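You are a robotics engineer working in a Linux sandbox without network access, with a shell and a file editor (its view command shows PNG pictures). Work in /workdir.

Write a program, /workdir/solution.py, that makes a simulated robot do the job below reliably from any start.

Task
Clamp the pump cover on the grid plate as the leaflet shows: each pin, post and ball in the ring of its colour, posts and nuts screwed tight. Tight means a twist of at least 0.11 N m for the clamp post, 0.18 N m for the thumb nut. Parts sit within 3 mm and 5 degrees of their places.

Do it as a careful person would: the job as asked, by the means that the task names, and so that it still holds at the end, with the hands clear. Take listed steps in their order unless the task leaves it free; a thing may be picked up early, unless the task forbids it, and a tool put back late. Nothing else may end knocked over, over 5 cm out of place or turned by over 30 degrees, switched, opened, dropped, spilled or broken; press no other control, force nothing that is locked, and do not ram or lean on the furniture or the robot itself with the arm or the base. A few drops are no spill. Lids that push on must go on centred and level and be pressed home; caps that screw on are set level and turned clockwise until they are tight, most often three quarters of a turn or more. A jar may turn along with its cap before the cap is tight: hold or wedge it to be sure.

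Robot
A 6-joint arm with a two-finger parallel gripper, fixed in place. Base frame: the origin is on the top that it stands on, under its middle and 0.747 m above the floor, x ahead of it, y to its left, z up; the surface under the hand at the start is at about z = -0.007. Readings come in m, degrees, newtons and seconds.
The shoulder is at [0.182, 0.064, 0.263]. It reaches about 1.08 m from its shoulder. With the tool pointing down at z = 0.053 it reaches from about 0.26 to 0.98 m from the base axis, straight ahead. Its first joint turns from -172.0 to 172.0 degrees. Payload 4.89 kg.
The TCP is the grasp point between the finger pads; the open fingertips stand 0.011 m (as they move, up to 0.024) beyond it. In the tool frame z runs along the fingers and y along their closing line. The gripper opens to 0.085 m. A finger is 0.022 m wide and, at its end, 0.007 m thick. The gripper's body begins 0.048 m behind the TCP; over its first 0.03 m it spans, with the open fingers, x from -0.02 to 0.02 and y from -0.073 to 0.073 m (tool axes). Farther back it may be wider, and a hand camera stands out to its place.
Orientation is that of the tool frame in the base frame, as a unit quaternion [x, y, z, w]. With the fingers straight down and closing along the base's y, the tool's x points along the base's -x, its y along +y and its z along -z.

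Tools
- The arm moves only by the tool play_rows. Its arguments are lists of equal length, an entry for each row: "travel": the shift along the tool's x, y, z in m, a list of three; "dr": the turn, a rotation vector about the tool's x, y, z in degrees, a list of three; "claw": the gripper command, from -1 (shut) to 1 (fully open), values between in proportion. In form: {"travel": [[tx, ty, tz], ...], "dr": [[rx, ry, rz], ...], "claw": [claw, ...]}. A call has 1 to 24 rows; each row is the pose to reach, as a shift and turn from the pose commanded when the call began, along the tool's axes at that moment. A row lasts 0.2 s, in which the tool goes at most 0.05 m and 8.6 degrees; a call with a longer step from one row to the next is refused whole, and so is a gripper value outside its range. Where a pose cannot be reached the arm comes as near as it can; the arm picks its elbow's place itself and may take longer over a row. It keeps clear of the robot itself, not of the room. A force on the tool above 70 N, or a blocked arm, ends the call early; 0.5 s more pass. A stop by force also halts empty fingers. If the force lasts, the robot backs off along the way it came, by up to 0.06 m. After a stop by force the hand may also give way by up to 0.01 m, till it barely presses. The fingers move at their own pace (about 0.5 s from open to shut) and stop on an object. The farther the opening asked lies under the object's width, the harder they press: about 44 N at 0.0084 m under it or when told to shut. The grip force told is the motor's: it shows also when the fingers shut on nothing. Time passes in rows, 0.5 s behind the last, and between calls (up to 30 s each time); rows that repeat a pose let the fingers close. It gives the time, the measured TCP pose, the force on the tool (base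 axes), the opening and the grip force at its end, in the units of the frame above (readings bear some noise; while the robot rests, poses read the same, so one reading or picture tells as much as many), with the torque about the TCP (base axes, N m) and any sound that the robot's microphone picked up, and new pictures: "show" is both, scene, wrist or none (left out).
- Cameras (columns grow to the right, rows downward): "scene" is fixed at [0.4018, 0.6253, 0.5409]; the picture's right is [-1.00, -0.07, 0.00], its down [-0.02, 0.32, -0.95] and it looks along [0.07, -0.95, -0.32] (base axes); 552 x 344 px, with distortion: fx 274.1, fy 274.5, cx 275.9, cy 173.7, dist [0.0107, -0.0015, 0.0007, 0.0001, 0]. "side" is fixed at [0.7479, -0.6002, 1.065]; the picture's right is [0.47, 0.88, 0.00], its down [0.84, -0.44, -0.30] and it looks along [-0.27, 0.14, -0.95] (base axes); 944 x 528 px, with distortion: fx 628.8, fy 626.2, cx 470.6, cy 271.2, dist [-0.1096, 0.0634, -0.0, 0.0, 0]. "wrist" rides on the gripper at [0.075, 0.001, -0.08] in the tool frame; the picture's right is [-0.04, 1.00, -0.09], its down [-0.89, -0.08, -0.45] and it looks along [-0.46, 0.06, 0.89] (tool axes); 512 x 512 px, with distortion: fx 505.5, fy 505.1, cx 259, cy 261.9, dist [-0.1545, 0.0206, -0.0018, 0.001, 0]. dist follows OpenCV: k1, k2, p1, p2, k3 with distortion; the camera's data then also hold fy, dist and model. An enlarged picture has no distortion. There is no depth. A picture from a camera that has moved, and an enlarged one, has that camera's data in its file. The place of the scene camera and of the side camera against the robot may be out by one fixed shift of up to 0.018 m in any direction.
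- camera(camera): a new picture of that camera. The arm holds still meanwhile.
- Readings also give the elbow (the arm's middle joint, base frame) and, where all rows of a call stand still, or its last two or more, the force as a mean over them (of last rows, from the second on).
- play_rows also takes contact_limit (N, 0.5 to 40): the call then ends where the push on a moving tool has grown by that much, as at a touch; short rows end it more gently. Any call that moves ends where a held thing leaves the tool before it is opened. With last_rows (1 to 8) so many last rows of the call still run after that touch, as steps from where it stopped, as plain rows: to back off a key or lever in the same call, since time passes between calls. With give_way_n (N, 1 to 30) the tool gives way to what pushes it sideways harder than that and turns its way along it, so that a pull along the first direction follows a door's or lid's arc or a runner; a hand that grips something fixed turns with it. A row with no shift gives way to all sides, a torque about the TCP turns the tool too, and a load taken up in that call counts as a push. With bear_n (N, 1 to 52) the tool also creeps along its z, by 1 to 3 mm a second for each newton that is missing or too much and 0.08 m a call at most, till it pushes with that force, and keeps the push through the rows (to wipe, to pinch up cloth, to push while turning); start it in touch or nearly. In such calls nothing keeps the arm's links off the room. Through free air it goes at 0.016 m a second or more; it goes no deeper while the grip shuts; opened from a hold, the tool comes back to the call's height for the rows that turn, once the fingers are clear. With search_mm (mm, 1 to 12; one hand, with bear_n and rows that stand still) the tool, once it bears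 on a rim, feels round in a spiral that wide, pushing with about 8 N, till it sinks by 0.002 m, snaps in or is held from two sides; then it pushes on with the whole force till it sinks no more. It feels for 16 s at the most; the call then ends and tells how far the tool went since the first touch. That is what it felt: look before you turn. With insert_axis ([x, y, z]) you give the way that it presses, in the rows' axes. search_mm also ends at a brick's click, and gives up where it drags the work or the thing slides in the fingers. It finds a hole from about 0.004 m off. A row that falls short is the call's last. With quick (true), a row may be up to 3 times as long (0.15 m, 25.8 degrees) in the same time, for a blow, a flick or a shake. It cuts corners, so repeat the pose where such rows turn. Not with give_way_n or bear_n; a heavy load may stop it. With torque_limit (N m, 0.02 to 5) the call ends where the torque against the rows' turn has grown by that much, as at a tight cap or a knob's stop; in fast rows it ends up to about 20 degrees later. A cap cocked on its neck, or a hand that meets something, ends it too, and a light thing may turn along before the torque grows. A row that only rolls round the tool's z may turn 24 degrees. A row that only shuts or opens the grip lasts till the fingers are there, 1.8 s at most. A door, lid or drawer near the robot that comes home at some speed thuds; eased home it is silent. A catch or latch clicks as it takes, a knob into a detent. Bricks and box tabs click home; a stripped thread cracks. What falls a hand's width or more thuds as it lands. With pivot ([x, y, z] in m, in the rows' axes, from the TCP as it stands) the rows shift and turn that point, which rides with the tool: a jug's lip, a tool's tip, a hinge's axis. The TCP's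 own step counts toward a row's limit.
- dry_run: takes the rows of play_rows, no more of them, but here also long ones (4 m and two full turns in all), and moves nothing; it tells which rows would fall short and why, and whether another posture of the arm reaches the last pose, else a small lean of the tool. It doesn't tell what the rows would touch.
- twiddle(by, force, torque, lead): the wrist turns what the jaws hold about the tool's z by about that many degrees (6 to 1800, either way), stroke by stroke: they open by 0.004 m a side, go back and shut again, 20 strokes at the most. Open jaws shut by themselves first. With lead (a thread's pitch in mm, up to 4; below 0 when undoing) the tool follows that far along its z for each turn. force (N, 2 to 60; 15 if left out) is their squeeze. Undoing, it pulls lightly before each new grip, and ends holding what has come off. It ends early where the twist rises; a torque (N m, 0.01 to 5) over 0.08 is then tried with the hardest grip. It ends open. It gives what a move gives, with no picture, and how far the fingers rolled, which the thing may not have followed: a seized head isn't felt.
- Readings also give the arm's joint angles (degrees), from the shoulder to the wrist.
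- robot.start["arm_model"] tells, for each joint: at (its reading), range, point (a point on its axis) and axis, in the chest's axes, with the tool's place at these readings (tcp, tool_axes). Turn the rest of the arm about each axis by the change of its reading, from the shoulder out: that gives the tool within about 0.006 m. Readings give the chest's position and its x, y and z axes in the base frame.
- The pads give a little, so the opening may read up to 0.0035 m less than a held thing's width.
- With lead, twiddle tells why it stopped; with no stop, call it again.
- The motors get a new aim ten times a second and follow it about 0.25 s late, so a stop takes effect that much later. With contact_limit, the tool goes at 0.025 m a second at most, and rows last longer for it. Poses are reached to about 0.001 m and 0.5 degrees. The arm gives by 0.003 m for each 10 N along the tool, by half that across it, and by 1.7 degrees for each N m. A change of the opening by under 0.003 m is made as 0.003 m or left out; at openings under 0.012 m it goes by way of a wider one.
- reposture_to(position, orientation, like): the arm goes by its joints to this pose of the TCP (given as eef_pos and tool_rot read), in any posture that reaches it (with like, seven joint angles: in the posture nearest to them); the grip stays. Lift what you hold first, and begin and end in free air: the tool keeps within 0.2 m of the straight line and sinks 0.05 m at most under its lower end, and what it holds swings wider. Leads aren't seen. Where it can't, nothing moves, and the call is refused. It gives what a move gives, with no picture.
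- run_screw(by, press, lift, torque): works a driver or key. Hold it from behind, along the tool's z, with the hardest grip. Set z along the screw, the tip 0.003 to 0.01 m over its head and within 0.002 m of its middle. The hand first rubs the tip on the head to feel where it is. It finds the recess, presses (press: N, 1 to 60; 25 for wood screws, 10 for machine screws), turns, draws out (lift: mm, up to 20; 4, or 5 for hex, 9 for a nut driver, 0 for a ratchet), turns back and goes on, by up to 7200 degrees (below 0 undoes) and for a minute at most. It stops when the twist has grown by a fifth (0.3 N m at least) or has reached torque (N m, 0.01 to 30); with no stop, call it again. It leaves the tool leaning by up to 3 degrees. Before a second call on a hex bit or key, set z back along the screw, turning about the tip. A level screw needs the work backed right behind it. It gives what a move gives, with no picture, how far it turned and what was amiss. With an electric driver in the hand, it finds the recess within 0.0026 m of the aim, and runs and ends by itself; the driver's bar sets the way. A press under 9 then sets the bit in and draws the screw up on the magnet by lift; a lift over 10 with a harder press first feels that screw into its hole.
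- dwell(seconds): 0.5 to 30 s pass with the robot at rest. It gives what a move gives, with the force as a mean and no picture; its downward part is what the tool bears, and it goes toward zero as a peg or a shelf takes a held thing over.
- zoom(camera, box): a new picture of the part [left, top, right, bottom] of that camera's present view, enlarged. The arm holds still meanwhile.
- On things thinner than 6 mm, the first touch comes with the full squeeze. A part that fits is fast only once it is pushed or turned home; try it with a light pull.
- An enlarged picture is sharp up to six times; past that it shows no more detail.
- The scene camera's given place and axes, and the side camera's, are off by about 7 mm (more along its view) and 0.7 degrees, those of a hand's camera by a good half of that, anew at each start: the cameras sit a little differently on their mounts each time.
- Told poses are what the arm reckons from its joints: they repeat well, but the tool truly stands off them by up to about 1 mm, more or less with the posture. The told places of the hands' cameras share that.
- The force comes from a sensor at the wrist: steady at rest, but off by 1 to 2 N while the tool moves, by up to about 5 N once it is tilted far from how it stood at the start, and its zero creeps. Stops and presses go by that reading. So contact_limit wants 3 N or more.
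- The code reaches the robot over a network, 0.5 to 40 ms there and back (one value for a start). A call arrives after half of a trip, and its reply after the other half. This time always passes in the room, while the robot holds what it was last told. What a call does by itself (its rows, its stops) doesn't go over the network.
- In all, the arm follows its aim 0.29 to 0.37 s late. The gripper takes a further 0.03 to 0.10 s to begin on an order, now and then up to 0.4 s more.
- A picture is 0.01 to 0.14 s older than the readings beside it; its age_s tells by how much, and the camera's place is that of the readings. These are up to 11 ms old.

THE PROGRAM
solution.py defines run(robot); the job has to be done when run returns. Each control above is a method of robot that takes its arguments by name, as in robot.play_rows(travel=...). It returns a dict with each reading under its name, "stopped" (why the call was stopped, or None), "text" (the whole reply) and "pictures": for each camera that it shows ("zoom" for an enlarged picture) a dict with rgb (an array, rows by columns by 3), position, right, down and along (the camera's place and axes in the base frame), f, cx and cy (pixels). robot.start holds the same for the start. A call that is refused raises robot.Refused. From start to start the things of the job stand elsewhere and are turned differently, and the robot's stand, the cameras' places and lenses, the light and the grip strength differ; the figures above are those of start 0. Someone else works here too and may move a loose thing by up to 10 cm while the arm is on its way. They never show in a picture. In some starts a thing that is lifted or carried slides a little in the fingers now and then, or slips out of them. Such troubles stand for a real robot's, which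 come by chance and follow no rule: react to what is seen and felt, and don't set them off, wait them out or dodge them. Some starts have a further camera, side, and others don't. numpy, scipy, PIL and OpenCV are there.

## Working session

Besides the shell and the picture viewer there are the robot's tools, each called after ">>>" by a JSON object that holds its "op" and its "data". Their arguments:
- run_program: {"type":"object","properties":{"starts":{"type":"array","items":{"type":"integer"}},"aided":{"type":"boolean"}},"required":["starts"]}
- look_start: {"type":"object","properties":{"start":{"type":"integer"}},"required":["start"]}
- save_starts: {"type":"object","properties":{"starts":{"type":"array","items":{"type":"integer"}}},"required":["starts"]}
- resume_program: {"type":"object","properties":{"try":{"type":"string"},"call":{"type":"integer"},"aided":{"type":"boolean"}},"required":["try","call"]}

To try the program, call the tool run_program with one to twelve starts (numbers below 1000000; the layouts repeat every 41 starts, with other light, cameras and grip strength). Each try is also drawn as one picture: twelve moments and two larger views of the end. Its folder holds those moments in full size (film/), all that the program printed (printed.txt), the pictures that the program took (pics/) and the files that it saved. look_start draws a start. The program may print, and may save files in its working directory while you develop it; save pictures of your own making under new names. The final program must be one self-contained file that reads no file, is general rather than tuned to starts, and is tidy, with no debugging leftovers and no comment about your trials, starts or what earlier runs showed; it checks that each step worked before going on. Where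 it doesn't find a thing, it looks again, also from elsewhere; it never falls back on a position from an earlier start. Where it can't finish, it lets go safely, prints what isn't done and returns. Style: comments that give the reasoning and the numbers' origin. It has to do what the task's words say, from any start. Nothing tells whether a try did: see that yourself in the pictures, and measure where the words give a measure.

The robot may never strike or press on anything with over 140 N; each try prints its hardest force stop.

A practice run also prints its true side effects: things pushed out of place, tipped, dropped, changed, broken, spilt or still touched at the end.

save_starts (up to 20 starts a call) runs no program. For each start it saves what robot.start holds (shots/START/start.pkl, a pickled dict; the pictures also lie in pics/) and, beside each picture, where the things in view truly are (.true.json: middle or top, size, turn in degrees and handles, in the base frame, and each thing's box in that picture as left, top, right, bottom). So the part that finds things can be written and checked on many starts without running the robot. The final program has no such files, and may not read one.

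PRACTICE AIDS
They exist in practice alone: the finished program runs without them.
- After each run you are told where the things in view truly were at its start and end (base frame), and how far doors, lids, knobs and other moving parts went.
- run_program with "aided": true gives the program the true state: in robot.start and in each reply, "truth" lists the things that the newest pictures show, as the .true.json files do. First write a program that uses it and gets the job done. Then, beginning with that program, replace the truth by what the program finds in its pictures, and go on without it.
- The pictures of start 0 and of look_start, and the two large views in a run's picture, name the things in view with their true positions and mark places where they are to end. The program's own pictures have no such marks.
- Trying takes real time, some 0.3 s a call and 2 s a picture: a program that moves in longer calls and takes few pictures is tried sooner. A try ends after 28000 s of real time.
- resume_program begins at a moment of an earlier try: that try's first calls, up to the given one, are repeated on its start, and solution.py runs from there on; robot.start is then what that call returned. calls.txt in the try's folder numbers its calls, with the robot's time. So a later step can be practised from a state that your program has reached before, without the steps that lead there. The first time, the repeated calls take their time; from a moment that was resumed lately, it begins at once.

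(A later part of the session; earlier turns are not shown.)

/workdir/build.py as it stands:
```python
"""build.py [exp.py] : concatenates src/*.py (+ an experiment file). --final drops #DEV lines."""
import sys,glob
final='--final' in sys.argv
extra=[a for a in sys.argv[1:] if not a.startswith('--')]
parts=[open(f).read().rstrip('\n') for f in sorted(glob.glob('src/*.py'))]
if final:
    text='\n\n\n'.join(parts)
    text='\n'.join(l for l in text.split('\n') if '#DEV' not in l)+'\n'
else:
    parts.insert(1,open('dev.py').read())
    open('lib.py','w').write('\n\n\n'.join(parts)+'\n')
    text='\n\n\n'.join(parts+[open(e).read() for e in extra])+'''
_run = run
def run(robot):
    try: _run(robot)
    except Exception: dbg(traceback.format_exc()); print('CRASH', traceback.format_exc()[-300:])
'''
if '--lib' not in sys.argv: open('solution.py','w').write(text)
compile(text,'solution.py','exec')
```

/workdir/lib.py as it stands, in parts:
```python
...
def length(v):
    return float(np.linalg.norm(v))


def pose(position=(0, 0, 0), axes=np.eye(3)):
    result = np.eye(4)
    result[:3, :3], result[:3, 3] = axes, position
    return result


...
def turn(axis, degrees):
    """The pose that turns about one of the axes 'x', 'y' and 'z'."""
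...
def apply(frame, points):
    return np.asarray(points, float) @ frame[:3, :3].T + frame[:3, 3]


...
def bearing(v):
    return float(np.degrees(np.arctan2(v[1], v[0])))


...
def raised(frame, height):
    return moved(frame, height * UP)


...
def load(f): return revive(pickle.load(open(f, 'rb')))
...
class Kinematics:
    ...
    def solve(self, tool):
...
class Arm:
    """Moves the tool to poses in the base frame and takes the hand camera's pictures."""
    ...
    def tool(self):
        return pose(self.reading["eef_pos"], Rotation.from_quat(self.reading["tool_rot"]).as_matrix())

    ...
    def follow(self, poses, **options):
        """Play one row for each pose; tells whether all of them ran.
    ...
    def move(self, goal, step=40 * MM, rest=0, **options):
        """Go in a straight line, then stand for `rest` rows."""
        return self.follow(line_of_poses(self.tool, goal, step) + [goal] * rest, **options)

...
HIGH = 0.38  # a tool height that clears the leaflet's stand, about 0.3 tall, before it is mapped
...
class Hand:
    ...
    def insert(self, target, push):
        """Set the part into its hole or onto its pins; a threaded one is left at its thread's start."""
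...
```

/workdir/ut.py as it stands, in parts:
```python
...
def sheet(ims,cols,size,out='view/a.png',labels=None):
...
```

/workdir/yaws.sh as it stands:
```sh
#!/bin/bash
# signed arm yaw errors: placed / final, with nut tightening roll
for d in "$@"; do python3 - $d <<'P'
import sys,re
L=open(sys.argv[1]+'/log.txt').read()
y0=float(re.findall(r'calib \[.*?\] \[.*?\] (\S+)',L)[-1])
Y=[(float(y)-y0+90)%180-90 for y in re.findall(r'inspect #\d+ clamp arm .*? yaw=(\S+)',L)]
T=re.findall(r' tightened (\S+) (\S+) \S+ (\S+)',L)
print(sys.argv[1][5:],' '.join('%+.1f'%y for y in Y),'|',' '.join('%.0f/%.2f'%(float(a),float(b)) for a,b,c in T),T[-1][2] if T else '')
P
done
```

>>> {"op": "run_program", "data": {"starts": [48,20,21,22,23,24,25,26,27,28]}}

```text
start 48: the program ran to its end; ended at 1375 s after 507 calls; force stops 0; side effects: none; picture: runs/031_start48/film.png
truly, at the start (base frame, m): locating pin middle [0.534, -0.203, 0.019], turned -170.0 degrees; locating pin middle [0.367, -0.422, 0.019], turned 136.0 degrees; rest pin middle [0.456, -0.231, 0.014], turned -138.0 degrees; tooling ball middle [0.414, -0.294, 0.015], turned -76.0 degrees; pump cover middle [0.688, -0.487, 0.012], turned -131.0 degrees; clamp arm middle [0.875, -0.49, 0.003], turned -151.0 degrees; clamp arm middle [0.554, -0.248, 0.003], turned -144.0 degrees; clamp post middle [0.373, -0.201, 0.009], turned 31.0 degrees; thumb nut middle [0.83, -0.382, 0.007], turned 24.0 degrees; clamp post middle [0.32, -0.459, 0.009], turned 83.0 degrees; thumb nut middle [0.623, -0.192, 0.007], turned -43.0 degrees; fixture leaflet middle [0.501, -0.024, 0.129], turned 8.0 degrees
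truly, at the end (base frame, m): locating pin middle [0.575, -0.379, 0.022], turned 81.0 degrees; locating pin middle [0.517, -0.373, 0.022], turned 33.0 degrees; rest pin middle [0.55, -0.346, 0.017], turned 99.0 degrees; tooling ball middle [0.598, -0.439, 0.031], turned 124.0 degrees; pump cover middle [0.547, -0.365, 0.046], turned -5.0 degrees; clamp arm middle [0.481, -0.369, 0.049], turned -5.0 degrees; clamp arm middle [0.613, -0.382, 0.049], turned 174.0 degrees; clamp post middle [0.46, -0.367, 0.033], turned 109.0 degrees; thumb nut middle [0.46, -0.367, 0.063], turned 123.0 degrees; clamp post middle [0.633, -0.384, 0.033], turned 69.0 degrees; thumb nut middle [0.633, -0.384, 0.064], turned 85.0 degrees; fixture leaflet middle [0.501, -0.024, 0.129], turned 8.0 degrees; pin holder middle [0.328, -0.297, 0.007], turned -4.0 degrees
Setback: the ball did not come up at a light pull.
The cover is clamped.

start 20: the program ran to its end; ended at 1403 s after 481 calls; force stops 0; side effects: none; picture: runs/031_start20/film.png
truly, at the start (base frame, m): locating pin middle [0.342, -0.286, 0.011], turned -96.0 degrees; locating pin middle [0.464, -0.146, 0.011], turned 103.0 degrees; rest pin middle [0.35, 0.033, 0.006], turned 147.0 degrees; tooling ball middle [0.644, -0.086, 0.02], turned 130.0 degrees; pump cover middle [0.771, 0.27, 0.004], turned 30.0 degrees; clamp arm middle [0.765, 0.05, -0.005], turned -64.0 degrees; clamp arm middle [0.807, 0.112, -0.005], turned -152.0 degrees; clamp post middle [0.404, 0.114, 0.001], turned -92.0 degrees; thumb nut middle [0.623, 0.187, 0.0], turned -61.0 degrees; clamp post middle [0.554, -0.115, 0.001], turned -179.0 degrees; thumb nut middle [0.723, -0.047, 0.0], turned -174.0 degrees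; pin holder middle [0.398, -0.082, -0.001], turned 47.0 degrees
truly, at the end (base frame, m): locating pin middle [0.608, 0.048, 0.014], turned 25.0 degrees; locating pin middle [0.564, 0.012, 0.014], turned 125.0 degrees; rest pin middle [0.568, 0.052, 0.009], turned -167.0 degrees; tooling ball middle [0.665, 0.022, 0.023], turned -160.0 degrees; pump cover middle [0.579, 0.038, 0.037], turned 39.0 degrees; clamp arm middle [0.636, 0.07, 0.04], turned -140.0 degrees; clamp arm middle [0.537, -0.01, 0.04], turned 40.0 degrees; clamp post middle [0.521, -0.024, 0.024], turned 76.0 degrees; thumb nut middle [0.651, 0.083, 0.054], turned 164.0 degrees; clamp post middle [0.651, 0.083, 0.024], turned 34.0 degrees; thumb nut middle [0.521, -0.024, 0.054], turned -29.0 degrees; pin holder middle [0.398, -0.082, -0.001], turned 47.0 degrees; fixture leaflet middle [0.435, 0.353, 0.121], turned 30.0 degrees
The cover is clamped.

start 21: the program ran to its end; ended at 1470 s after 490 calls; force stops 0; side effects: none; picture: runs/031_start21/film.png
truly, at the start (base frame, m): locating pin middle [0.481, -0.254, 0.011], turned -178.0 degrees; locating pin middle [0.257, -0.484, 0.011], turned -159.0 degrees; rest pin middle [0.199, -0.494, 0.006], turned -85.0 degrees; tooling ball middle [0.384, -0.198, 0.021], turned 63.0 degrees; pump cover middle [0.8, -0.509, 0.004], turned -132.0 degrees; clamp arm middle [0.74, -0.303, -0.005], turned -146.0 degrees; clamp arm middle [0.552, -0.194, -0.005], turned -57.0 degrees; clamp post middle [0.376, -0.296, 0.001], turned -113.0 degrees; thumb nut middle [0.703, -0.365, -0.001], turned -33.0 degrees; clamp post middle [0.462, -0.511, 0.001], turned 89.0 degrees; thumb nut middle [0.607, -0.262, -0.001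], turned -162.0 degrees; fixture leaflet middle [0.503, -0.024, 0.113], turned 5.0 degrees; pin holder middle [0.234, -0.285, -0.001], turned 10.0 degrees
truly, at the end (base frame, m): locating pin middle [0.476, -0.376, 0.014], turned -153.0 degrees; locating pin middle [0.534, -0.379, 0.014], turned 133.0 degrees; rest pin middle [0.506, -0.349, 0.009], turned -102.0 degrees; tooling ball middle [0.559, -0.44, 0.024], turned 80.0 degrees; pump cover middle [0.505, -0.367, 0.039], turned -3.0 degrees; clamp arm middle [0.571, -0.383, 0.042], turned 177.0 degrees; clamp arm middle [0.438, -0.374, 0.042], turned -3.0 degrees; clamp post middle [0.417, -0.373, 0.025], turned 107.0 degrees; thumb nut middle [0.592, -0.383, 0.056], turned -16.0 degrees; clamp post middle [0.592, -0.383, 0.025], turned 150.0 degrees; thumb nut middle [0.417, -0.373, 0.056], turned 30.0 degrees; pin holder middle [0.234, -0.285, -0.001], turned 10.0 degrees
The cover is clamped.

start 22: the program ran to its end; ended at 1635 s after 553 calls; force stops 0; side effects: none; picture: runs/031_start22/film.png
truly, at the start (base frame, m): locating pin middle [0.743, -0.091, 0.017], turned 76.0 degrees; locating pin middle [0.567, -0.071, 0.017], turned 36.0 degrees; rest pin middle [0.514, -0.195, 0.012], turned 17.0 degrees; tooling ball middle [0.452, -0.433, 0.027], turned -123.0 degrees; pump cover middle [0.831, -0.196, 0.01], turned -86.0 degrees; clamp arm middle [0.696, -0.359, 0.001], turned -91.0 degrees; clamp arm middle [0.764, -0.313, 0.001], turned 27.0 degrees; clamp post middle [0.589, -0.416, 0.007], turned -78.0 degrees; thumb nut middle [0.919, -0.084, 0.005], turned 77.0 degrees; clamp post middle [0.588, -0.119, 0.007], turned 11.0 degrees; thumb nut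 middle [0.984, -0.154, 0.005], turned -172.0 degrees; fixture leaflet middle [0.589, 0.071, 0.135], turned 13.0 degrees; cylinder leaflet middle [0.552, 0.515, 0.135], turned -163.0 degrees
truly, at the end (base frame, m): locating pin middle [0.69, -0.225, 0.02], turned 21.0 degrees; locating pin middle [0.632, -0.238, 0.02], turned -27.0 degrees; rest pin middle [0.655, -0.202, 0.015], turned 19.0 degrees; tooling ball middle [0.732, -0.277, 0.03], turned 17.0 degrees; pump cover middle [0.659, -0.221, 0.045], turned 12.0 degrees; clamp arm middle [0.728, -0.218, 0.048], turned -167.0 degrees; clamp arm middle [0.596, -0.245, 0.048], turned 13.0 degrees; clamp post middle [0.575, -0.25, 0.031], turned 76.0 degrees; thumb nut middle [0.749, -0.213, 0.063], turned -5.0 degrees; clamp post middle [0.749, -0.213, 0.031], turned -39.0 degrees; thumb nut middle [0.575, -0.25, 0.063], turned 179.0 degrees
Setback: the clamp arm is no longer where it was.
Setback: the clamp arm does not sit right.
Not done: the ball is not on its seat. Still to be fitted: nothing.

start 23: the program ran to its end; ended at 1567 s after 568 calls; force stops 0; side effects: none; picture: runs/031_start23/film.png
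truly, at the start (base frame, m): locating pin middle [0.634, -0.009, 0.012], turned 106.0 degrees; locating pin middle [0.245, -0.208, 0.012], turned -55.0 degrees; rest pin middle [0.4, -0.05, 0.007], turned 42.0 degrees; tooling ball middle [0.311, -0.308, 0.021], turned 154.0 degrees; pump cover middle [1.066, -0.186, 0.004], turned -141.0 degrees; clamp arm middle [0.783, -0.014, -0.005], turned -108.0 degrees; clamp arm middle [0.966, -0.071, -0.005], turned 88.0 degrees; clamp post middle [0.431, -0.237, 0.001], turned -170.0 degrees; thumb nut middle [0.86, -0.161, 0.0], turned -95.0 degrees; clamp post middle [0.472, -0.011, 0.001], turned -65.0 degrees; thumb nut middle [0.692, -0.257, 0.0], turned -15.0 degrees; pin holder middle [0.398, -0.156, -0.001], turned 27.0 degrees
truly, at the end (base frame, m): locating pin middle [0.606, -0.155, 0.015], turned -123.0 degrees; locating pin middle [0.664, -0.141, 0.015], turned -42.0 degrees; rest pin middle [0.628, -0.119, 0.01], turned 99.0 degrees; tooling ball middle [0.706, -0.193, 0.024], turned -64.0 degrees; pump cover middle [0.632, -0.137, 0.04], turned 14.0 degrees; clamp arm middle [0.702, -0.134, 0.043], turned -167.0 degrees; clamp arm middle [0.568, -0.163, 0.043], turned 11.0 degrees; clamp post middle [0.548, -0.167, 0.026], turned -55.0 degrees; thumb nut middle [0.548, -0.167, 0.058], turned 30.0 degrees; clamp post middle [0.722, -0.129, 0.026], turned -101.0 degrees; thumb nut middle [0.722, -0.129, 0.058], turned -105.0 degrees; pin holder middle [0.398, -0.156, -0.001], turned 27.0 degrees
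Setback: the rest pin is not in the fingers.
The cover is clamped.

start 24: the program ran to its end; ended at 1293 s after 482 calls; force stops 1, the hardest at 70 N; side effects: none; picture: runs/031_start24/film.png
truly, at the start (base frame, m): locating pin middle [0.381, -0.314, 0.019], turned -5.0 degrees; locating pin middle [0.123, -0.387, 0.019], turned -151.0 degrees; rest pin middle [0.194, -0.487, 0.014], turned -107.0 degrees; tooling ball middle [0.173, -0.221, 0.028], turned 76.0 degrees; pump cover middle [0.742, -0.515, 0.012], turned -67.0 degrees; clamp arm middle [0.785, -0.396, 0.003], turned 14.0 degrees; clamp arm middle [0.594, -0.323, 0.003], turned 94.0 degrees; clamp post middle [0.596, -0.324, 0.018], turned 169.0 degrees; thumb nut middle [0.54, -0.611, 0.007], turned 145.0 degrees; clamp post middle [0.292, -0.207, 0.009], turned 11.0 degrees; thumb nut middle [0.675, -0.333, 0.007], turned 56.0 degrees; fixture leaflet middle [0.664, -0.117, 0.139], turned -5.0 degrees; pin holder middle [0.276, -0.367, 0.007], turned -19.0 degrees
truly, at the end (base frame, m): locating pin middle [0.464, -0.42, 0.022], turned 80.0 degrees; locating pin middle [0.52, -0.434, 0.022], turned 18.0 degrees; rest pin middle [0.498, -0.399, 0.017], turned -31.0 degrees; tooling ball middle [0.534, -0.496, 0.031], turned -72.0 degrees; pump cover middle [0.495, -0.416, 0.046], turned -13.0 degrees; clamp arm middle [0.428, -0.412, 0.049], turned -13.0 degrees; clamp arm middle [0.555, -0.442, 0.049], turned 166.0 degrees; clamp post middle [0.408, -0.407, 0.033], turned -168.0 degrees; thumb nut middle [0.408, -0.407, 0.063], turned 133.0 degrees; clamp post middle [0.575, -0.447, 0.033], turned -165.0 degrees; thumb nut middle [0.575, -0.447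, 0.063], turned 80.0 degrees; pin holder middle [0.276, -0.367, 0.007], turned -19.0 degrees; fixture leaflet middle [0.664, -0.117, 0.139], turned -5.0 degrees
The cover is clamped.

start 25: the program ran to its end; ended at 3511 s after 1480 calls; force stops 0; side effects: none; picture: runs/031_start25/film.png
truly, at the start (base frame, m): locating pin middle [0.553, -0.289, 0.012], turned 42.0 degrees; locating pin middle [0.431, -0.37, 0.012], turned 134.0 degrees; rest pin middle [0.413, -0.128, 0.007], turned 83.0 degrees; tooling ball middle [0.244, -0.304, 0.021], turned -38.0 degrees; pump cover middle [0.775, -0.243, 0.004], turned 45.0 degrees; clamp arm middle [0.803, -0.05, -0.005], turned 120.0 degrees; clamp arm middle [0.932, -0.121, -0.005], turned 123.0 degrees; clamp post middle [0.406, -0.283, 0.001], turned -67.0 degrees; thumb nut middle [0.547, -0.376, 0.0], turned 164.0 degrees; clamp post middle [0.43, -0.06, 0.001], turned 1.0 degrees; thumb nut middle [0.723, -0.319, 0.0], turned -61.0 degrees; fixture leaflet middle [0.392, 0.095, 0.122], turned 16.0 degrees; cylinder leaflet middle [0.428, 0.563, 0.122], turned -170.0 degrees
truly, at the end (base frame, m): locating pin middle [0.539, -0.201, 0.015], turned 61.0 degrees; locating pin middle [0.597, -0.19, 0.015], turned -150.0 degrees; rest pin middle [0.562, -0.166, 0.01], turned 146.0 degrees; tooling ball middle [0.636, -0.242, 0.024], turned 15.0 degrees; pump cover middle [0.566, -0.184, 0.039], turned 10.0 degrees; clamp arm middle [0.634, -0.183, 0.043], turned -169.0 degrees; clamp arm middle [0.502, -0.207, 0.043], turned 12.0 degrees; clamp post middle [0.481, -0.211, 0.026], turned 67.0 degrees; thumb nut middle [0.481, -0.211, 0.057], turned -165.0 degrees;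 clamp post middle [0.654, -0.179, 0.026], turned 34.0 degrees; thumb nut middle [0.654, -0.179, 0.057], turned 19.0 degrees; fixture leaflet middle [0.484, 0.049, 0.122], turned 32.0 degrees; pin holder middle [0.313, -0.214, -0.001], turned 14.0 degrees
Setback: the fingers met something on their way down.
Setback: the fingers met something on their way down.
The cover is clamped.

start 26: the program ran to its end; ended at 1468 s after 545 calls; force stops 0; side effects: none; picture: runs/031_start26/film.png
truly, at the start (base frame, m): locating pin middle [0.598, -0.261, 0.015], turned 87.0 degrees; locating pin middle [0.292, -0.262, 0.015], turned -175.0 degrees; rest pin middle [0.497, -0.035, 0.011], turned -63.0 degrees; tooling ball middle [0.394, -0.12, 0.024], turned -47.0 degrees; pump cover middle [0.768, -0.158, 0.009], turned 121.0 degrees; clamp arm middle [0.447, -0.253, 0.0], turned 5.0 degrees; clamp arm middle [0.654, -0.255, 0.0], turned 54.0 degrees; clamp post middle [0.379, 0.003, 0.006], turned 44.0 degrees; thumb nut middle [0.926, -0.113, 0.004], turned -115.0 degrees; clamp post middle [0.327, 0.03, 0.006], turned 88.0 degrees; thumb nut middle [0.873, -0.208, 0.004], turned 133.0 degrees; fixture leaflet middle [0.49, 0.208, 0.132], turned 15.0 degrees; pin holder middle [0.279, -0.14, 0.004], turned 8.0 degrees
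truly, at the end (base frame, m): locating pin middle [0.509, -0.148, 0.018], turned -140.0 degrees; locating pin middle [0.564, -0.14, 0.018], turned 87.0 degrees; rest pin middle [0.533, -0.116, 0.014], turned 63.0 degrees; tooling ball middle [0.599, -0.191, 0.027], turned 126.0 degrees; pump cover middle [0.535, -0.133, 0.042], turned 8.0 degrees; clamp arm middle [0.474, -0.154, 0.045], turned 5.0 degrees; clamp arm middle [0.599, -0.135, 0.045], turned -175.0 degrees; clamp post middle [0.454, -0.156, 0.029], turned 47.0 degrees; thumb nut middle [0.454, -0.156, 0.058], turned -113.0 degrees; clamp post middle [0.619, -0.133, 0.029], turned -36.0 degrees; thumb nut middle [0.619, -0.133, 0.058], turned 115.0 degrees; fixture leaflet middle [0.49, 0.208, 0.132], turned 15.0 degrees; pin holder middle [0.279, -0.14, 0.004], turned 8.0 degrees
The cover is clamped.

start 27: the program ran to its end; ended at 1526 s after 507 calls; force stops 0; side effects: none; picture: runs/031_start27/film.png
truly, at the start (base frame, m): locating pin middle [0.398, -0.121, 0.018], turned 38.0 degrees; locating pin middle [0.477, -0.121, 0.018], turned -4.0 degrees; rest pin middle [0.374, -0.408, 0.013], turned -142.0 degrees; tooling ball middle [0.536, -0.172, 0.028], turned -117.0 degrees; pump cover middle [0.708, -0.423, 0.011], turned 109.0 degrees; clamp arm middle [0.824, -0.043, 0.002], turned 93.0 degrees; clamp arm middle [0.881, -0.155, 0.002], turned 77.0 degrees; clamp post middle [0.466, -0.426, 0.008], turned -82.0 degrees; thumb nut middle [0.803, -0.378, 0.006], turned -143.0 degrees; clamp post middle [0.62, -0.184, 0.008], turned 148.0 degrees; thumb nut middle [0.787, -0.294, 0.006], turned -176.0 degrees; fixture leaflet middle [0.455, 0.033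, 0.125], turned 6.0 degrees; cylinder leaflet middle [0.529, 0.528, 0.125], turned 178.0 degrees
truly, at the end (base frame, m): locating pin middle [0.619, -0.296, 0.021], turned 37.0 degrees; locating pin middle [0.56, -0.299, 0.021], turned 86.0 degrees; rest pin middle [0.588, -0.268, 0.016], turned -166.0 degrees; tooling ball middle [0.65, -0.353, 0.031], turned -8.0 degrees; pump cover middle [0.589, -0.286, 0.046], turned 2.0 degrees; clamp arm middle [0.522, -0.3, 0.049], turned 3.0 degrees; clamp arm middle [0.657, -0.294, 0.049], turned -177.0 degrees; clamp post middle [0.501, -0.301, 0.032], turned -72.0 degrees; thumb nut middle [0.501, -0.301, 0.063], turned 37.0 degrees; clamp post middle [0.677, -0.293, 0.032], turned -88.0 degrees; thumb nut middle [0.677, -0.293, 0.063], turned -57.0 degrees; fixture leaflet middle [0.489, 0.011, 0.125], turned 10.0 degrees; pin holder middle [0.304, -0.319, 0.006], turned -46.0 degrees
Setback: the rest pin is no longer where it was.
The cover is clamped.

start 28: the program ran to its end; ended at 1477 s after 543 calls; force stops 0; side effects: none; picture: runs/031_start28/film.png
truly, at the start (base frame, m): locating pin middle [0.135, -0.499, 0.019], turned 166.0 degrees; locating pin middle [0.497, -0.291, 0.019], turned 39.0 degrees; rest pin middle [0.434, -0.285, 0.014], turned -39.0 degrees; tooling ball middle [0.185, -0.465, 0.028], turned 151.0 degrees; pump cover middle [0.785, -0.491, 0.011], turned 177.0 degrees; clamp arm middle [0.645, -0.637, 0.002], turned 75.0 degrees; clamp arm middle [0.797, -0.566, 0.002], turned 130.0 degrees; clamp post middle [0.291, -0.269, 0.008], turned -158.0 degrees; thumb nut middle [0.787, -0.314, 0.007], turned -57.0 degrees; clamp post middle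 [0.373, -0.322, 0.008], turned -50.0 degrees; thumb nut middle [0.684, -0.483, 0.007], turned -43.0 degrees; pin holder middle [0.276, -0.429, 0.006], turned -46.0 degrees
truly, at the end (base frame, m): locating pin middle [0.546, -0.479, 0.022], turned -114.0 degrees; locating pin middle [0.487, -0.469, 0.022], turned -8.0 degrees; rest pin middle [0.522, -0.445, 0.017], turned -150.0 degrees; tooling ball middle [0.564, -0.543, 0.031], turned -82.0 degrees; pump cover middle [0.518, -0.463, 0.047], turned -10.0 degrees; clamp arm middle [0.583, -0.487, 0.05], turned 170.0 degrees; clamp arm middle [0.45, -0.461, 0.05], turned -10.0 degrees; clamp post middle [0.429, -0.458, 0.033], turned 136.0 degrees; thumb nut middle [0.429, -0.458, 0.064], turned 39.0 degrees; clamp post middle [0.604, -0.49, 0.033], turned -22.0 degrees; thumb nut middle [0.604, -0.49, 0.064], turned 144.0 degrees; pin holder middle [0.276, -0.429, 0.006], turned -46.0 degrees; fixture leaflet middle [0.594, -0.131, 0.141], turned -13.0 degrees
Setback: the red post is no longer where it was.
The cover is clamped.
```

```bash
cd /workdir
for d in runs/031_*; do echo "## $d"; grep -E "^(SETBACK|aside|drag|cannot|dry)" $d/log.txt | cut -c1-150 | uniq | head -24; done; ./yaws.sh runs/031_* 2>&1 | cut -c1-200
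```

```text
## runs/031_start20
dry would fall short: row 7, 8, 9, 10, 11, 12, 13, 14, 15, 16, 17 (row 7: the arm would meet the robot's body; short by 0.009 m and 1.0 degrees; no cl
## runs/031_start21
## runs/031_start22
SETBACK the clamp arm is no longer where it was
aside #32 clamp arm o=[ 745.7 -323.2   -3.3] tilt=0.0 yaw=27.2 sup=0.00 -> #32 clamp arm o=[ 576.6 -409.    -4.3] tilt=0.0 yaw=0.0 sup=0.00 (0.004, 0.
SETBACK the clamp arm does not sit right
## runs/031_start23
SETBACK the rest pin is not in the fingers
aside #17 rest pin o=[550.4 -59.5  -0.6] tilt=90.0 yaw=-86.6 sup=0.00 -> #17 rest pin o=[507.6 -15.7   3.9] tilt=90.0 yaw=150.0 sup=0.00 (0.004, 0.012
## runs/031_start24
## runs/031_start25
dry would fall short: row 13, 14, 15, 16 (row 13: the arm would meet the robot's body; short by 0.02 m and 5.0 degrees; another posture of the arm rea
dry would fall short: row 14, 15, 16, 17, 18, 19, 20, 21, 22 (row 14: the arm would meet the robot's body; short by 0.008 m and 2.0 degrees; no clear 
cannot face [ 0.2699 -0.0974  0.0042] 2
dry would fall short: row 13, 14, 15, 16 (row 13: the arm would meet the robot's body; short by 0.02 m and 5.0 degrees; another posture of the arm rea
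dry would fall short: row 14, 15, 16, 17, 18, 19, 20, 21, 22 (row 14: the arm would meet the robot's body; short by 0.008 m and 2.0 degrees; no clear 
cannot face [0.1851 0.004  0.0042] 0
cannot face [ 0.0285 -0.6095  0.0042] 6
cannot face [ 0.3067 -0.0713  0.0042] 0
cannot face [ 0.0766 -0.1136  0.0042] 0
cannot face [0.6176 0.1953 0.0042] 0
aside #1 green post o=[ 433.  -114.3    1.4] tilt=90.0 yaw=6.5 sup=0.00 -> #1 green post o=[ 360.3 -318.3    1.1] tilt=90.0 yaw=-120.0 sup=0.00 (0.001
SETBACK the fingers met something on their way down
cannot face [ 0.3067 -0.0713  0.0042] 0
cannot face [ 0.0766 -0.1136  0.0042] 0
aside #3 green post o=[ 433.3 -114.7    1.3] tilt=90.0 yaw=6.8 sup=0.00 -> #3 green post o=[ 360.3 -318.3    1.1] tilt=90.0 yaw=-120.0 sup=0.00 (0.001
SETBACK the fingers met something on their way down
cannot face [ 0.3067 -0.0713  0.0042] 0
cannot face [ 0.0766 -0.1136  0.0042] 0
## runs/031_start26
aside #1 green post o=[326.2  10.    6.2] tilt=90.0 yaw=87.5 sup=0.00 -> #1 green post o=[687.1 -59.6   5.8] tilt=90.0 yaw=0.0 sup=0.00 (0.004, 0.012)
## runs/031_start27
SETBACK the rest pin is no longer where it was
## runs/031_start28
SETBACK the red post is no longer where it was
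## runs/031_start48
SETBACK the ball did not come up at a light pull
031_start20 +0.9 +1.3 +0.5 +1.1 | 1/0.27 2/0.28 2/0.36 5/0.31 45.5
031_start21 +1.1 +1.2 +0.3 +0.3 | 1/0.40 5/0.53 4/0.37 2/0.38 48.7
031_start22 +1.3 +4.4 +0.6 | 2/0.60 1/0.52 5/0.35 3/0.31 46.9
031_start23 +0.9 -1.2 +0.7 -1.3 | 3/0.27 5/0.29 1/0.44 4/0.31 49.0
031_start24 -1.1 +0.8 -1.1 +0.3 | 1/0.59 1/0.51 1/0.42 2/0.50 66.0
031_start25 +0.9 +1.2 +0.7 +1.1 | 2/0.29 2/0.53 3/0.36 3/0.29 58.6
031_start26 +0.4 +0.8 -2.9 -3.1 | 3/0.29 3/0.33 5/0.30 6/0.28 64.3
031_start27 +1.1 +1.2 +0.8 +0.7 | 1/0.59 5/0.41 2/0.41 2/0.37 86.3
031_start28 +0.8 +1.2 +0.9 +0.5 | 22/0.28 8/0.48 3/0.27 3/0.35 55.7
031_start48 +0.6 +0.5 -0.6 +0.4 | 1/0.33 7/0.32 2/0.28 2/0.34 35.8
```

View /workdir/runs/031_start25/film.png

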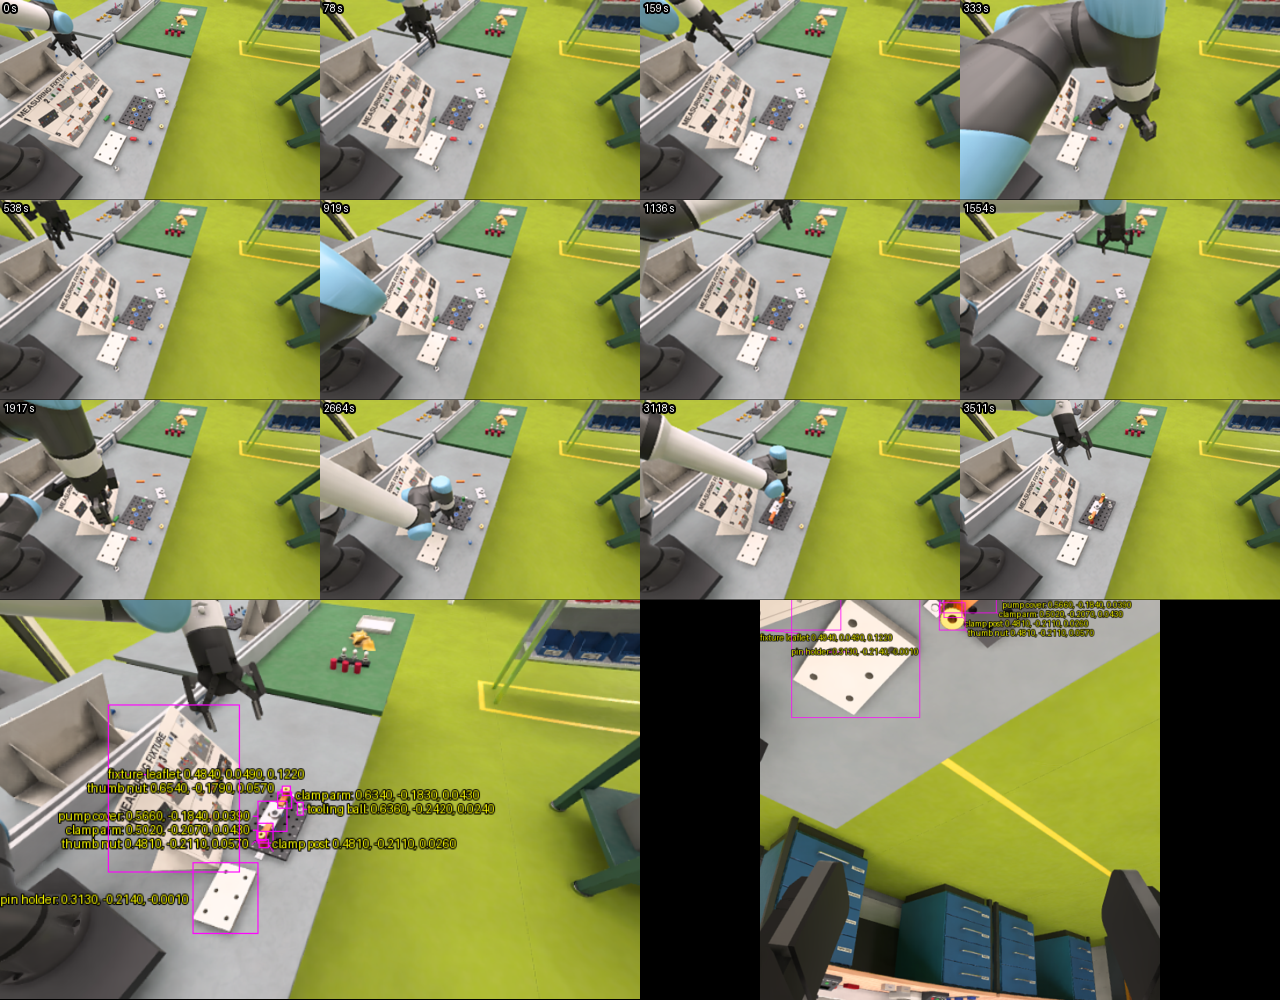

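```bash
cd /workdir; cat > exp10.py <<'E'
def run(robot):
    arm = Arm(robot); arm.move(raised(arm.tool, max(0, HIGH - arm.tool[2, 3])))
    axis = arm.kinematics.shoulder
    cams = [c for c in robot.start['pictures'] if c != 'wrist']
    for goal in range(10, -41, -10):
        pan = arm.kinematics.solve(arm.tool).angles[0]
        arm.follow([pose(axis) @ turn("z", by) @ pose(-axis) @ arm.tool for by in np.linspace(0, goal - pan, 2 + int(abs(goal - pan) / 1.5))[1:]])
        for c in cams:
            r = robot.camera(camera=c)
            cv2.imwrite(f'{c}_{goal+100:03d}.png', r['pictures'][c]['rgb'][..., ::-1])
            t = [(np.round(t['centre'], 3).tolist(), t['yaw']) for t in r.get('truth', []) if t['name'] == 'fixture leaflet']
            if t and c == cams[0] or len(cams) > 1 and t: print(goal, t[0])
E
python3 build.py exp10.py
```

```text
(no output)
```

>>> {"op": "run_program", "data": {"starts": [25], "aided": true}}

```text
start 25: the program ran to its end; ended at 14 s after 19 calls; force stops 0; side effects: none; picture: runs/032_start25/film.png
truly, at the start (base frame, m): locating pin middle [0.553, -0.289, 0.012], turned 42.0 degrees; locating pin middle [0.431, -0.37, 0.012], turned 134.0 degrees; rest pin middle [0.413, -0.128, 0.007], turned 83.0 degrees; tooling ball middle [0.244, -0.304, 0.021], turned -38.0 degrees; pump cover middle [0.775, -0.243, 0.004], turned 45.0 degrees; clamp arm middle [0.803, -0.05, -0.005], turned 120.0 degrees; clamp arm middle [0.932, -0.121, -0.005], turned 123.0 degrees; clamp post middle [0.406, -0.283, 0.001], turned -67.0 degrees; thumb nut middle [0.547, -0.376, 0.0], turned 164.0 degrees; clamp post middle [0.43, -0.06, 0.001], turned 1.0 degrees; thumb nut middle [0.723, -0.319,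 0.0], turned -61.0 degrees; fixture leaflet middle [0.392, 0.095, 0.122], turned 16.0 degrees; cylinder leaflet middle [0.428, 0.563, 0.122], turned -170.0 degrees
truly, at the end (base frame, m): locating pin middle [0.553, -0.289, 0.012], turned 42.0 degrees; locating pin middle [0.431, -0.37, 0.012], turned 134.0 degrees; rest pin middle [0.413, -0.128, 0.007], turned 83.0 degrees; tooling ball middle [0.244, -0.304, 0.021], turned -38.0 degrees; pump cover middle [0.775, -0.243, 0.004], turned 45.0 degrees; clamp arm middle [0.803, -0.05, -0.005], turned 120.0 degrees; clamp arm middle [0.932, -0.121, -0.005], turned 123.0 degrees; clamp post middle [0.406, -0.283, 0.001], turned -67.0 degrees; thumb nut middle [0.547, -0.376, 0.0], turned 164.0 degrees; clamp post middle [0.43, -0.06, 0.001], turned 1.0 degrees; thumb nut middle [0.723, -0.319, 0.0], turned -61.0 degrees
10 ([0.392, 0.095, 0.122], 16.0)
10 ([0.392, 0.095, 0.122], 16.0)
0 ([0.392, 0.095, 0.122], 16.0)
0 ([0.392, 0.095, 0.122], 16.0)
-10 ([0.392, 0.095, 0.122], 16.0)
-10 ([0.392, 0.095, 0.122], 16.0)
-20 ([0.392, 0.095, 0.122], 16.0)
-20 ([0.392, 0.095, 0.122], 16.0)
```

>>> {"op": "save_starts", "data": {"starts": [25,66,107,148,189,230,271,27,68,109,150,191,232]}}

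```text
shots/25: start.pkl, pics/000_scene.true.json, pics/000_wrist.true.json, pics/000_side.true.json
shots/66: start.pkl, pics/000_scene.true.json, pics/000_wrist.true.json, pics/000_side.true.json
shots/107: start.pkl, pics/000_scene.true.json, pics/000_wrist.true.json, pics/000_side.true.json
shots/148: start.pkl, pics/000_scene.true.json, pics/000_wrist.true.json, pics/000_side.true.json
shots/189: start.pkl, pics/000_scene.true.json, pics/000_wrist.true.json, pics/000_side.true.json
shots/230: start.pkl, pics/000_scene.true.json, pics/000_wrist.true.json, pics/000_side.true.json
shots/271: start.pkl, pics/000_scene.true.json, pics/000_wrist.true.json, pics/000_side.true.json
shots/27: start.pkl, pics/000_scene.true.json, pics/000_wrist.true.json, pics/000_side.true.json
shots/68: start.pkl, pics/000_scene.true.json, pics/000_wrist.true.json, pics/000_side.true.json
shots/109: start.pkl, pics/000_scene.true.json, pics/000_wrist.true.json, pics/000_side.true.json
shots/150: start.pkl, pics/000_scene.true.json, pics/000_wrist.true.json, pics/000_side.true.json
shots/191: start.pkl, pics/000_scene.true.json, pics/000_wrist.true.json, pics/000_side.true.json
shots/232: start.pkl, pics/000_scene.true.json, pics/000_wrist.true.json, pics/000_side.true.json
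```

```bash
cd /workdir; cat > /tmp/q.py <<'E'
import sys; sys.path.insert(0,'/workdir')
from ut import *
import json,os
rows=[]
for s in sorted(map(int,os.listdir('shots')),key=lambda s:(s%41,s)):
    try: S=pickle.load(open(f'shots/{s}/start.pkl','rb'))
    except Exception: continue
    L=None
    for f in glob.glob(f'shots/{s}/pics/*.true.json'):
        J=json.load(open(f)); J=J['things'] if isinstance(J,dict) else J
        for t in J:
            if t['name']=='fixture leaflet': L=t
    d=None
    if L:
        c=apply(pose(L['centre'])@turn('z',L['yaw']),(-L['size'][0]/2,L['size'][1]/2,0))-(0.06,0,0); d=(round(length(c[:2]),3),round(bearing(c)),L['size'])
    if s%41 in (25,27,10) or d and d[0]<.3: print(s%41,s,S['joint angles'][0],S['eef_pos'],d)
    rows.append(S['joint angles'][0])
print(L); print(np.sort(rows).round())
d='runs/032_start25/'
sheet([cv2.imread(f) for c in('scene','side') for f in sorted(glob.glob(d+c+'_*.png'))[::-1][2:]],4,400)
E
python3 /tmp/q.py
```

```text
4 4 -23.5 [0.5083, -0.0495, 0.2967] (0.275, 22, [0.402, 0.184, 0.254])
4 45 -29.7 [0.6115, -0.1601, 0.2953] (0.275, 22, [0.402, 0.184, 0.254])
7 7 -64.0 [0.3991, -0.3892, 0.2671] (0.226, 11, [0.416, 0.191, 0.263])
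7 48 -15.0 [0.4462, 0.0357, 0.3033] (0.226, 11, [0.416, 0.191, 0.263])
10 10 -10.7 [0.7505, 0.0063, 0.1552] (0.263, 59, [0.44, 0.202, 0.278])
10 51 -10.6 [0.7501, 0.007, 0.1554] (0.263, 59, [0.44, 0.202, 0.278])
25 25 13.7 [0.5895, 0.2665, 0.2275] (0.167, 51, [0.415, 0.19, 0.262])
25 66 8.7 [0.6155, 0.2207, 0.1555] (0.167, 51, [0.415, 0.19, 0.262])
25 107 8.7 [0.6152, 0.2204, 0.155] (0.167, 51, [0.415, 0.19, 0.262])
25 148 8.7 [0.6151, 0.2202, 0.155] (0.167, 51, [0.415, 0.19, 0.262])
25 189 3.9 [0.5992, 0.1709, 0.2463] (0.167, 51, [0.415, 0.19, 0.262])
25 230 -3.8 [0.5995, 0.0982, 0.2858] (0.167, 51, [0.415, 0.19, 0.262])
25 271 8.7 [0.6152, 0.2207, 0.1556] (0.167, 51, [0.415, 0.19, 0.262])
27 27 4.3 [0.7597, 0.1866, 0.1558] (0.212, 29, [0.404, 0.185, 0.255])
27 68 4.3 [0.7594, 0.1868, 0.1546] (0.212, 29, [0.404, 0.185, 0.255])
27 109 4.3 [0.7597, 0.1866, 0.1555] (0.212, 29, [0.404, 0.185, 0.255])
27 150 -46.4 [0.4735, -0.2396, 0.267] (0.212, 29, [0.404, 0.185, 0.255])
27 191 4.3 [0.7597, 0.1866, 0.1558] (0.212, 29, [0.404, 0.185, 0.255])
27 232 -23.8 [0.5032, -0.0488, 0.3103] (0.212, 29, [0.404, 0.185, 0.255])
{'name': 'fixture leaflet', 'centre': [0.455, 0.033, 0.125], 'size': [0.404, 0.185, 0.255], 'yaw': 6.0, 'tilt': 0, 'foot_top_z': [-0.003, 0.252], 'box': [207, 86, 350, 209]}
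[-115. -115. -113.  -89.  -89.  -80.  -79.  -76.  -76.  -76.  -73.  -73.  -69.  -66.  -64.  -64.  -62.  -58.  -56.  -55.  -46.  -40.  -37.  -30.  -27.  -27.  -26.  -24.  -24.  -15.  -13.  -11.  -11.
  -10.   -4.    4.    4.    4.    4.    4.    9.    9.    9.    9.   14.   15.   15.   17.   33.]
```

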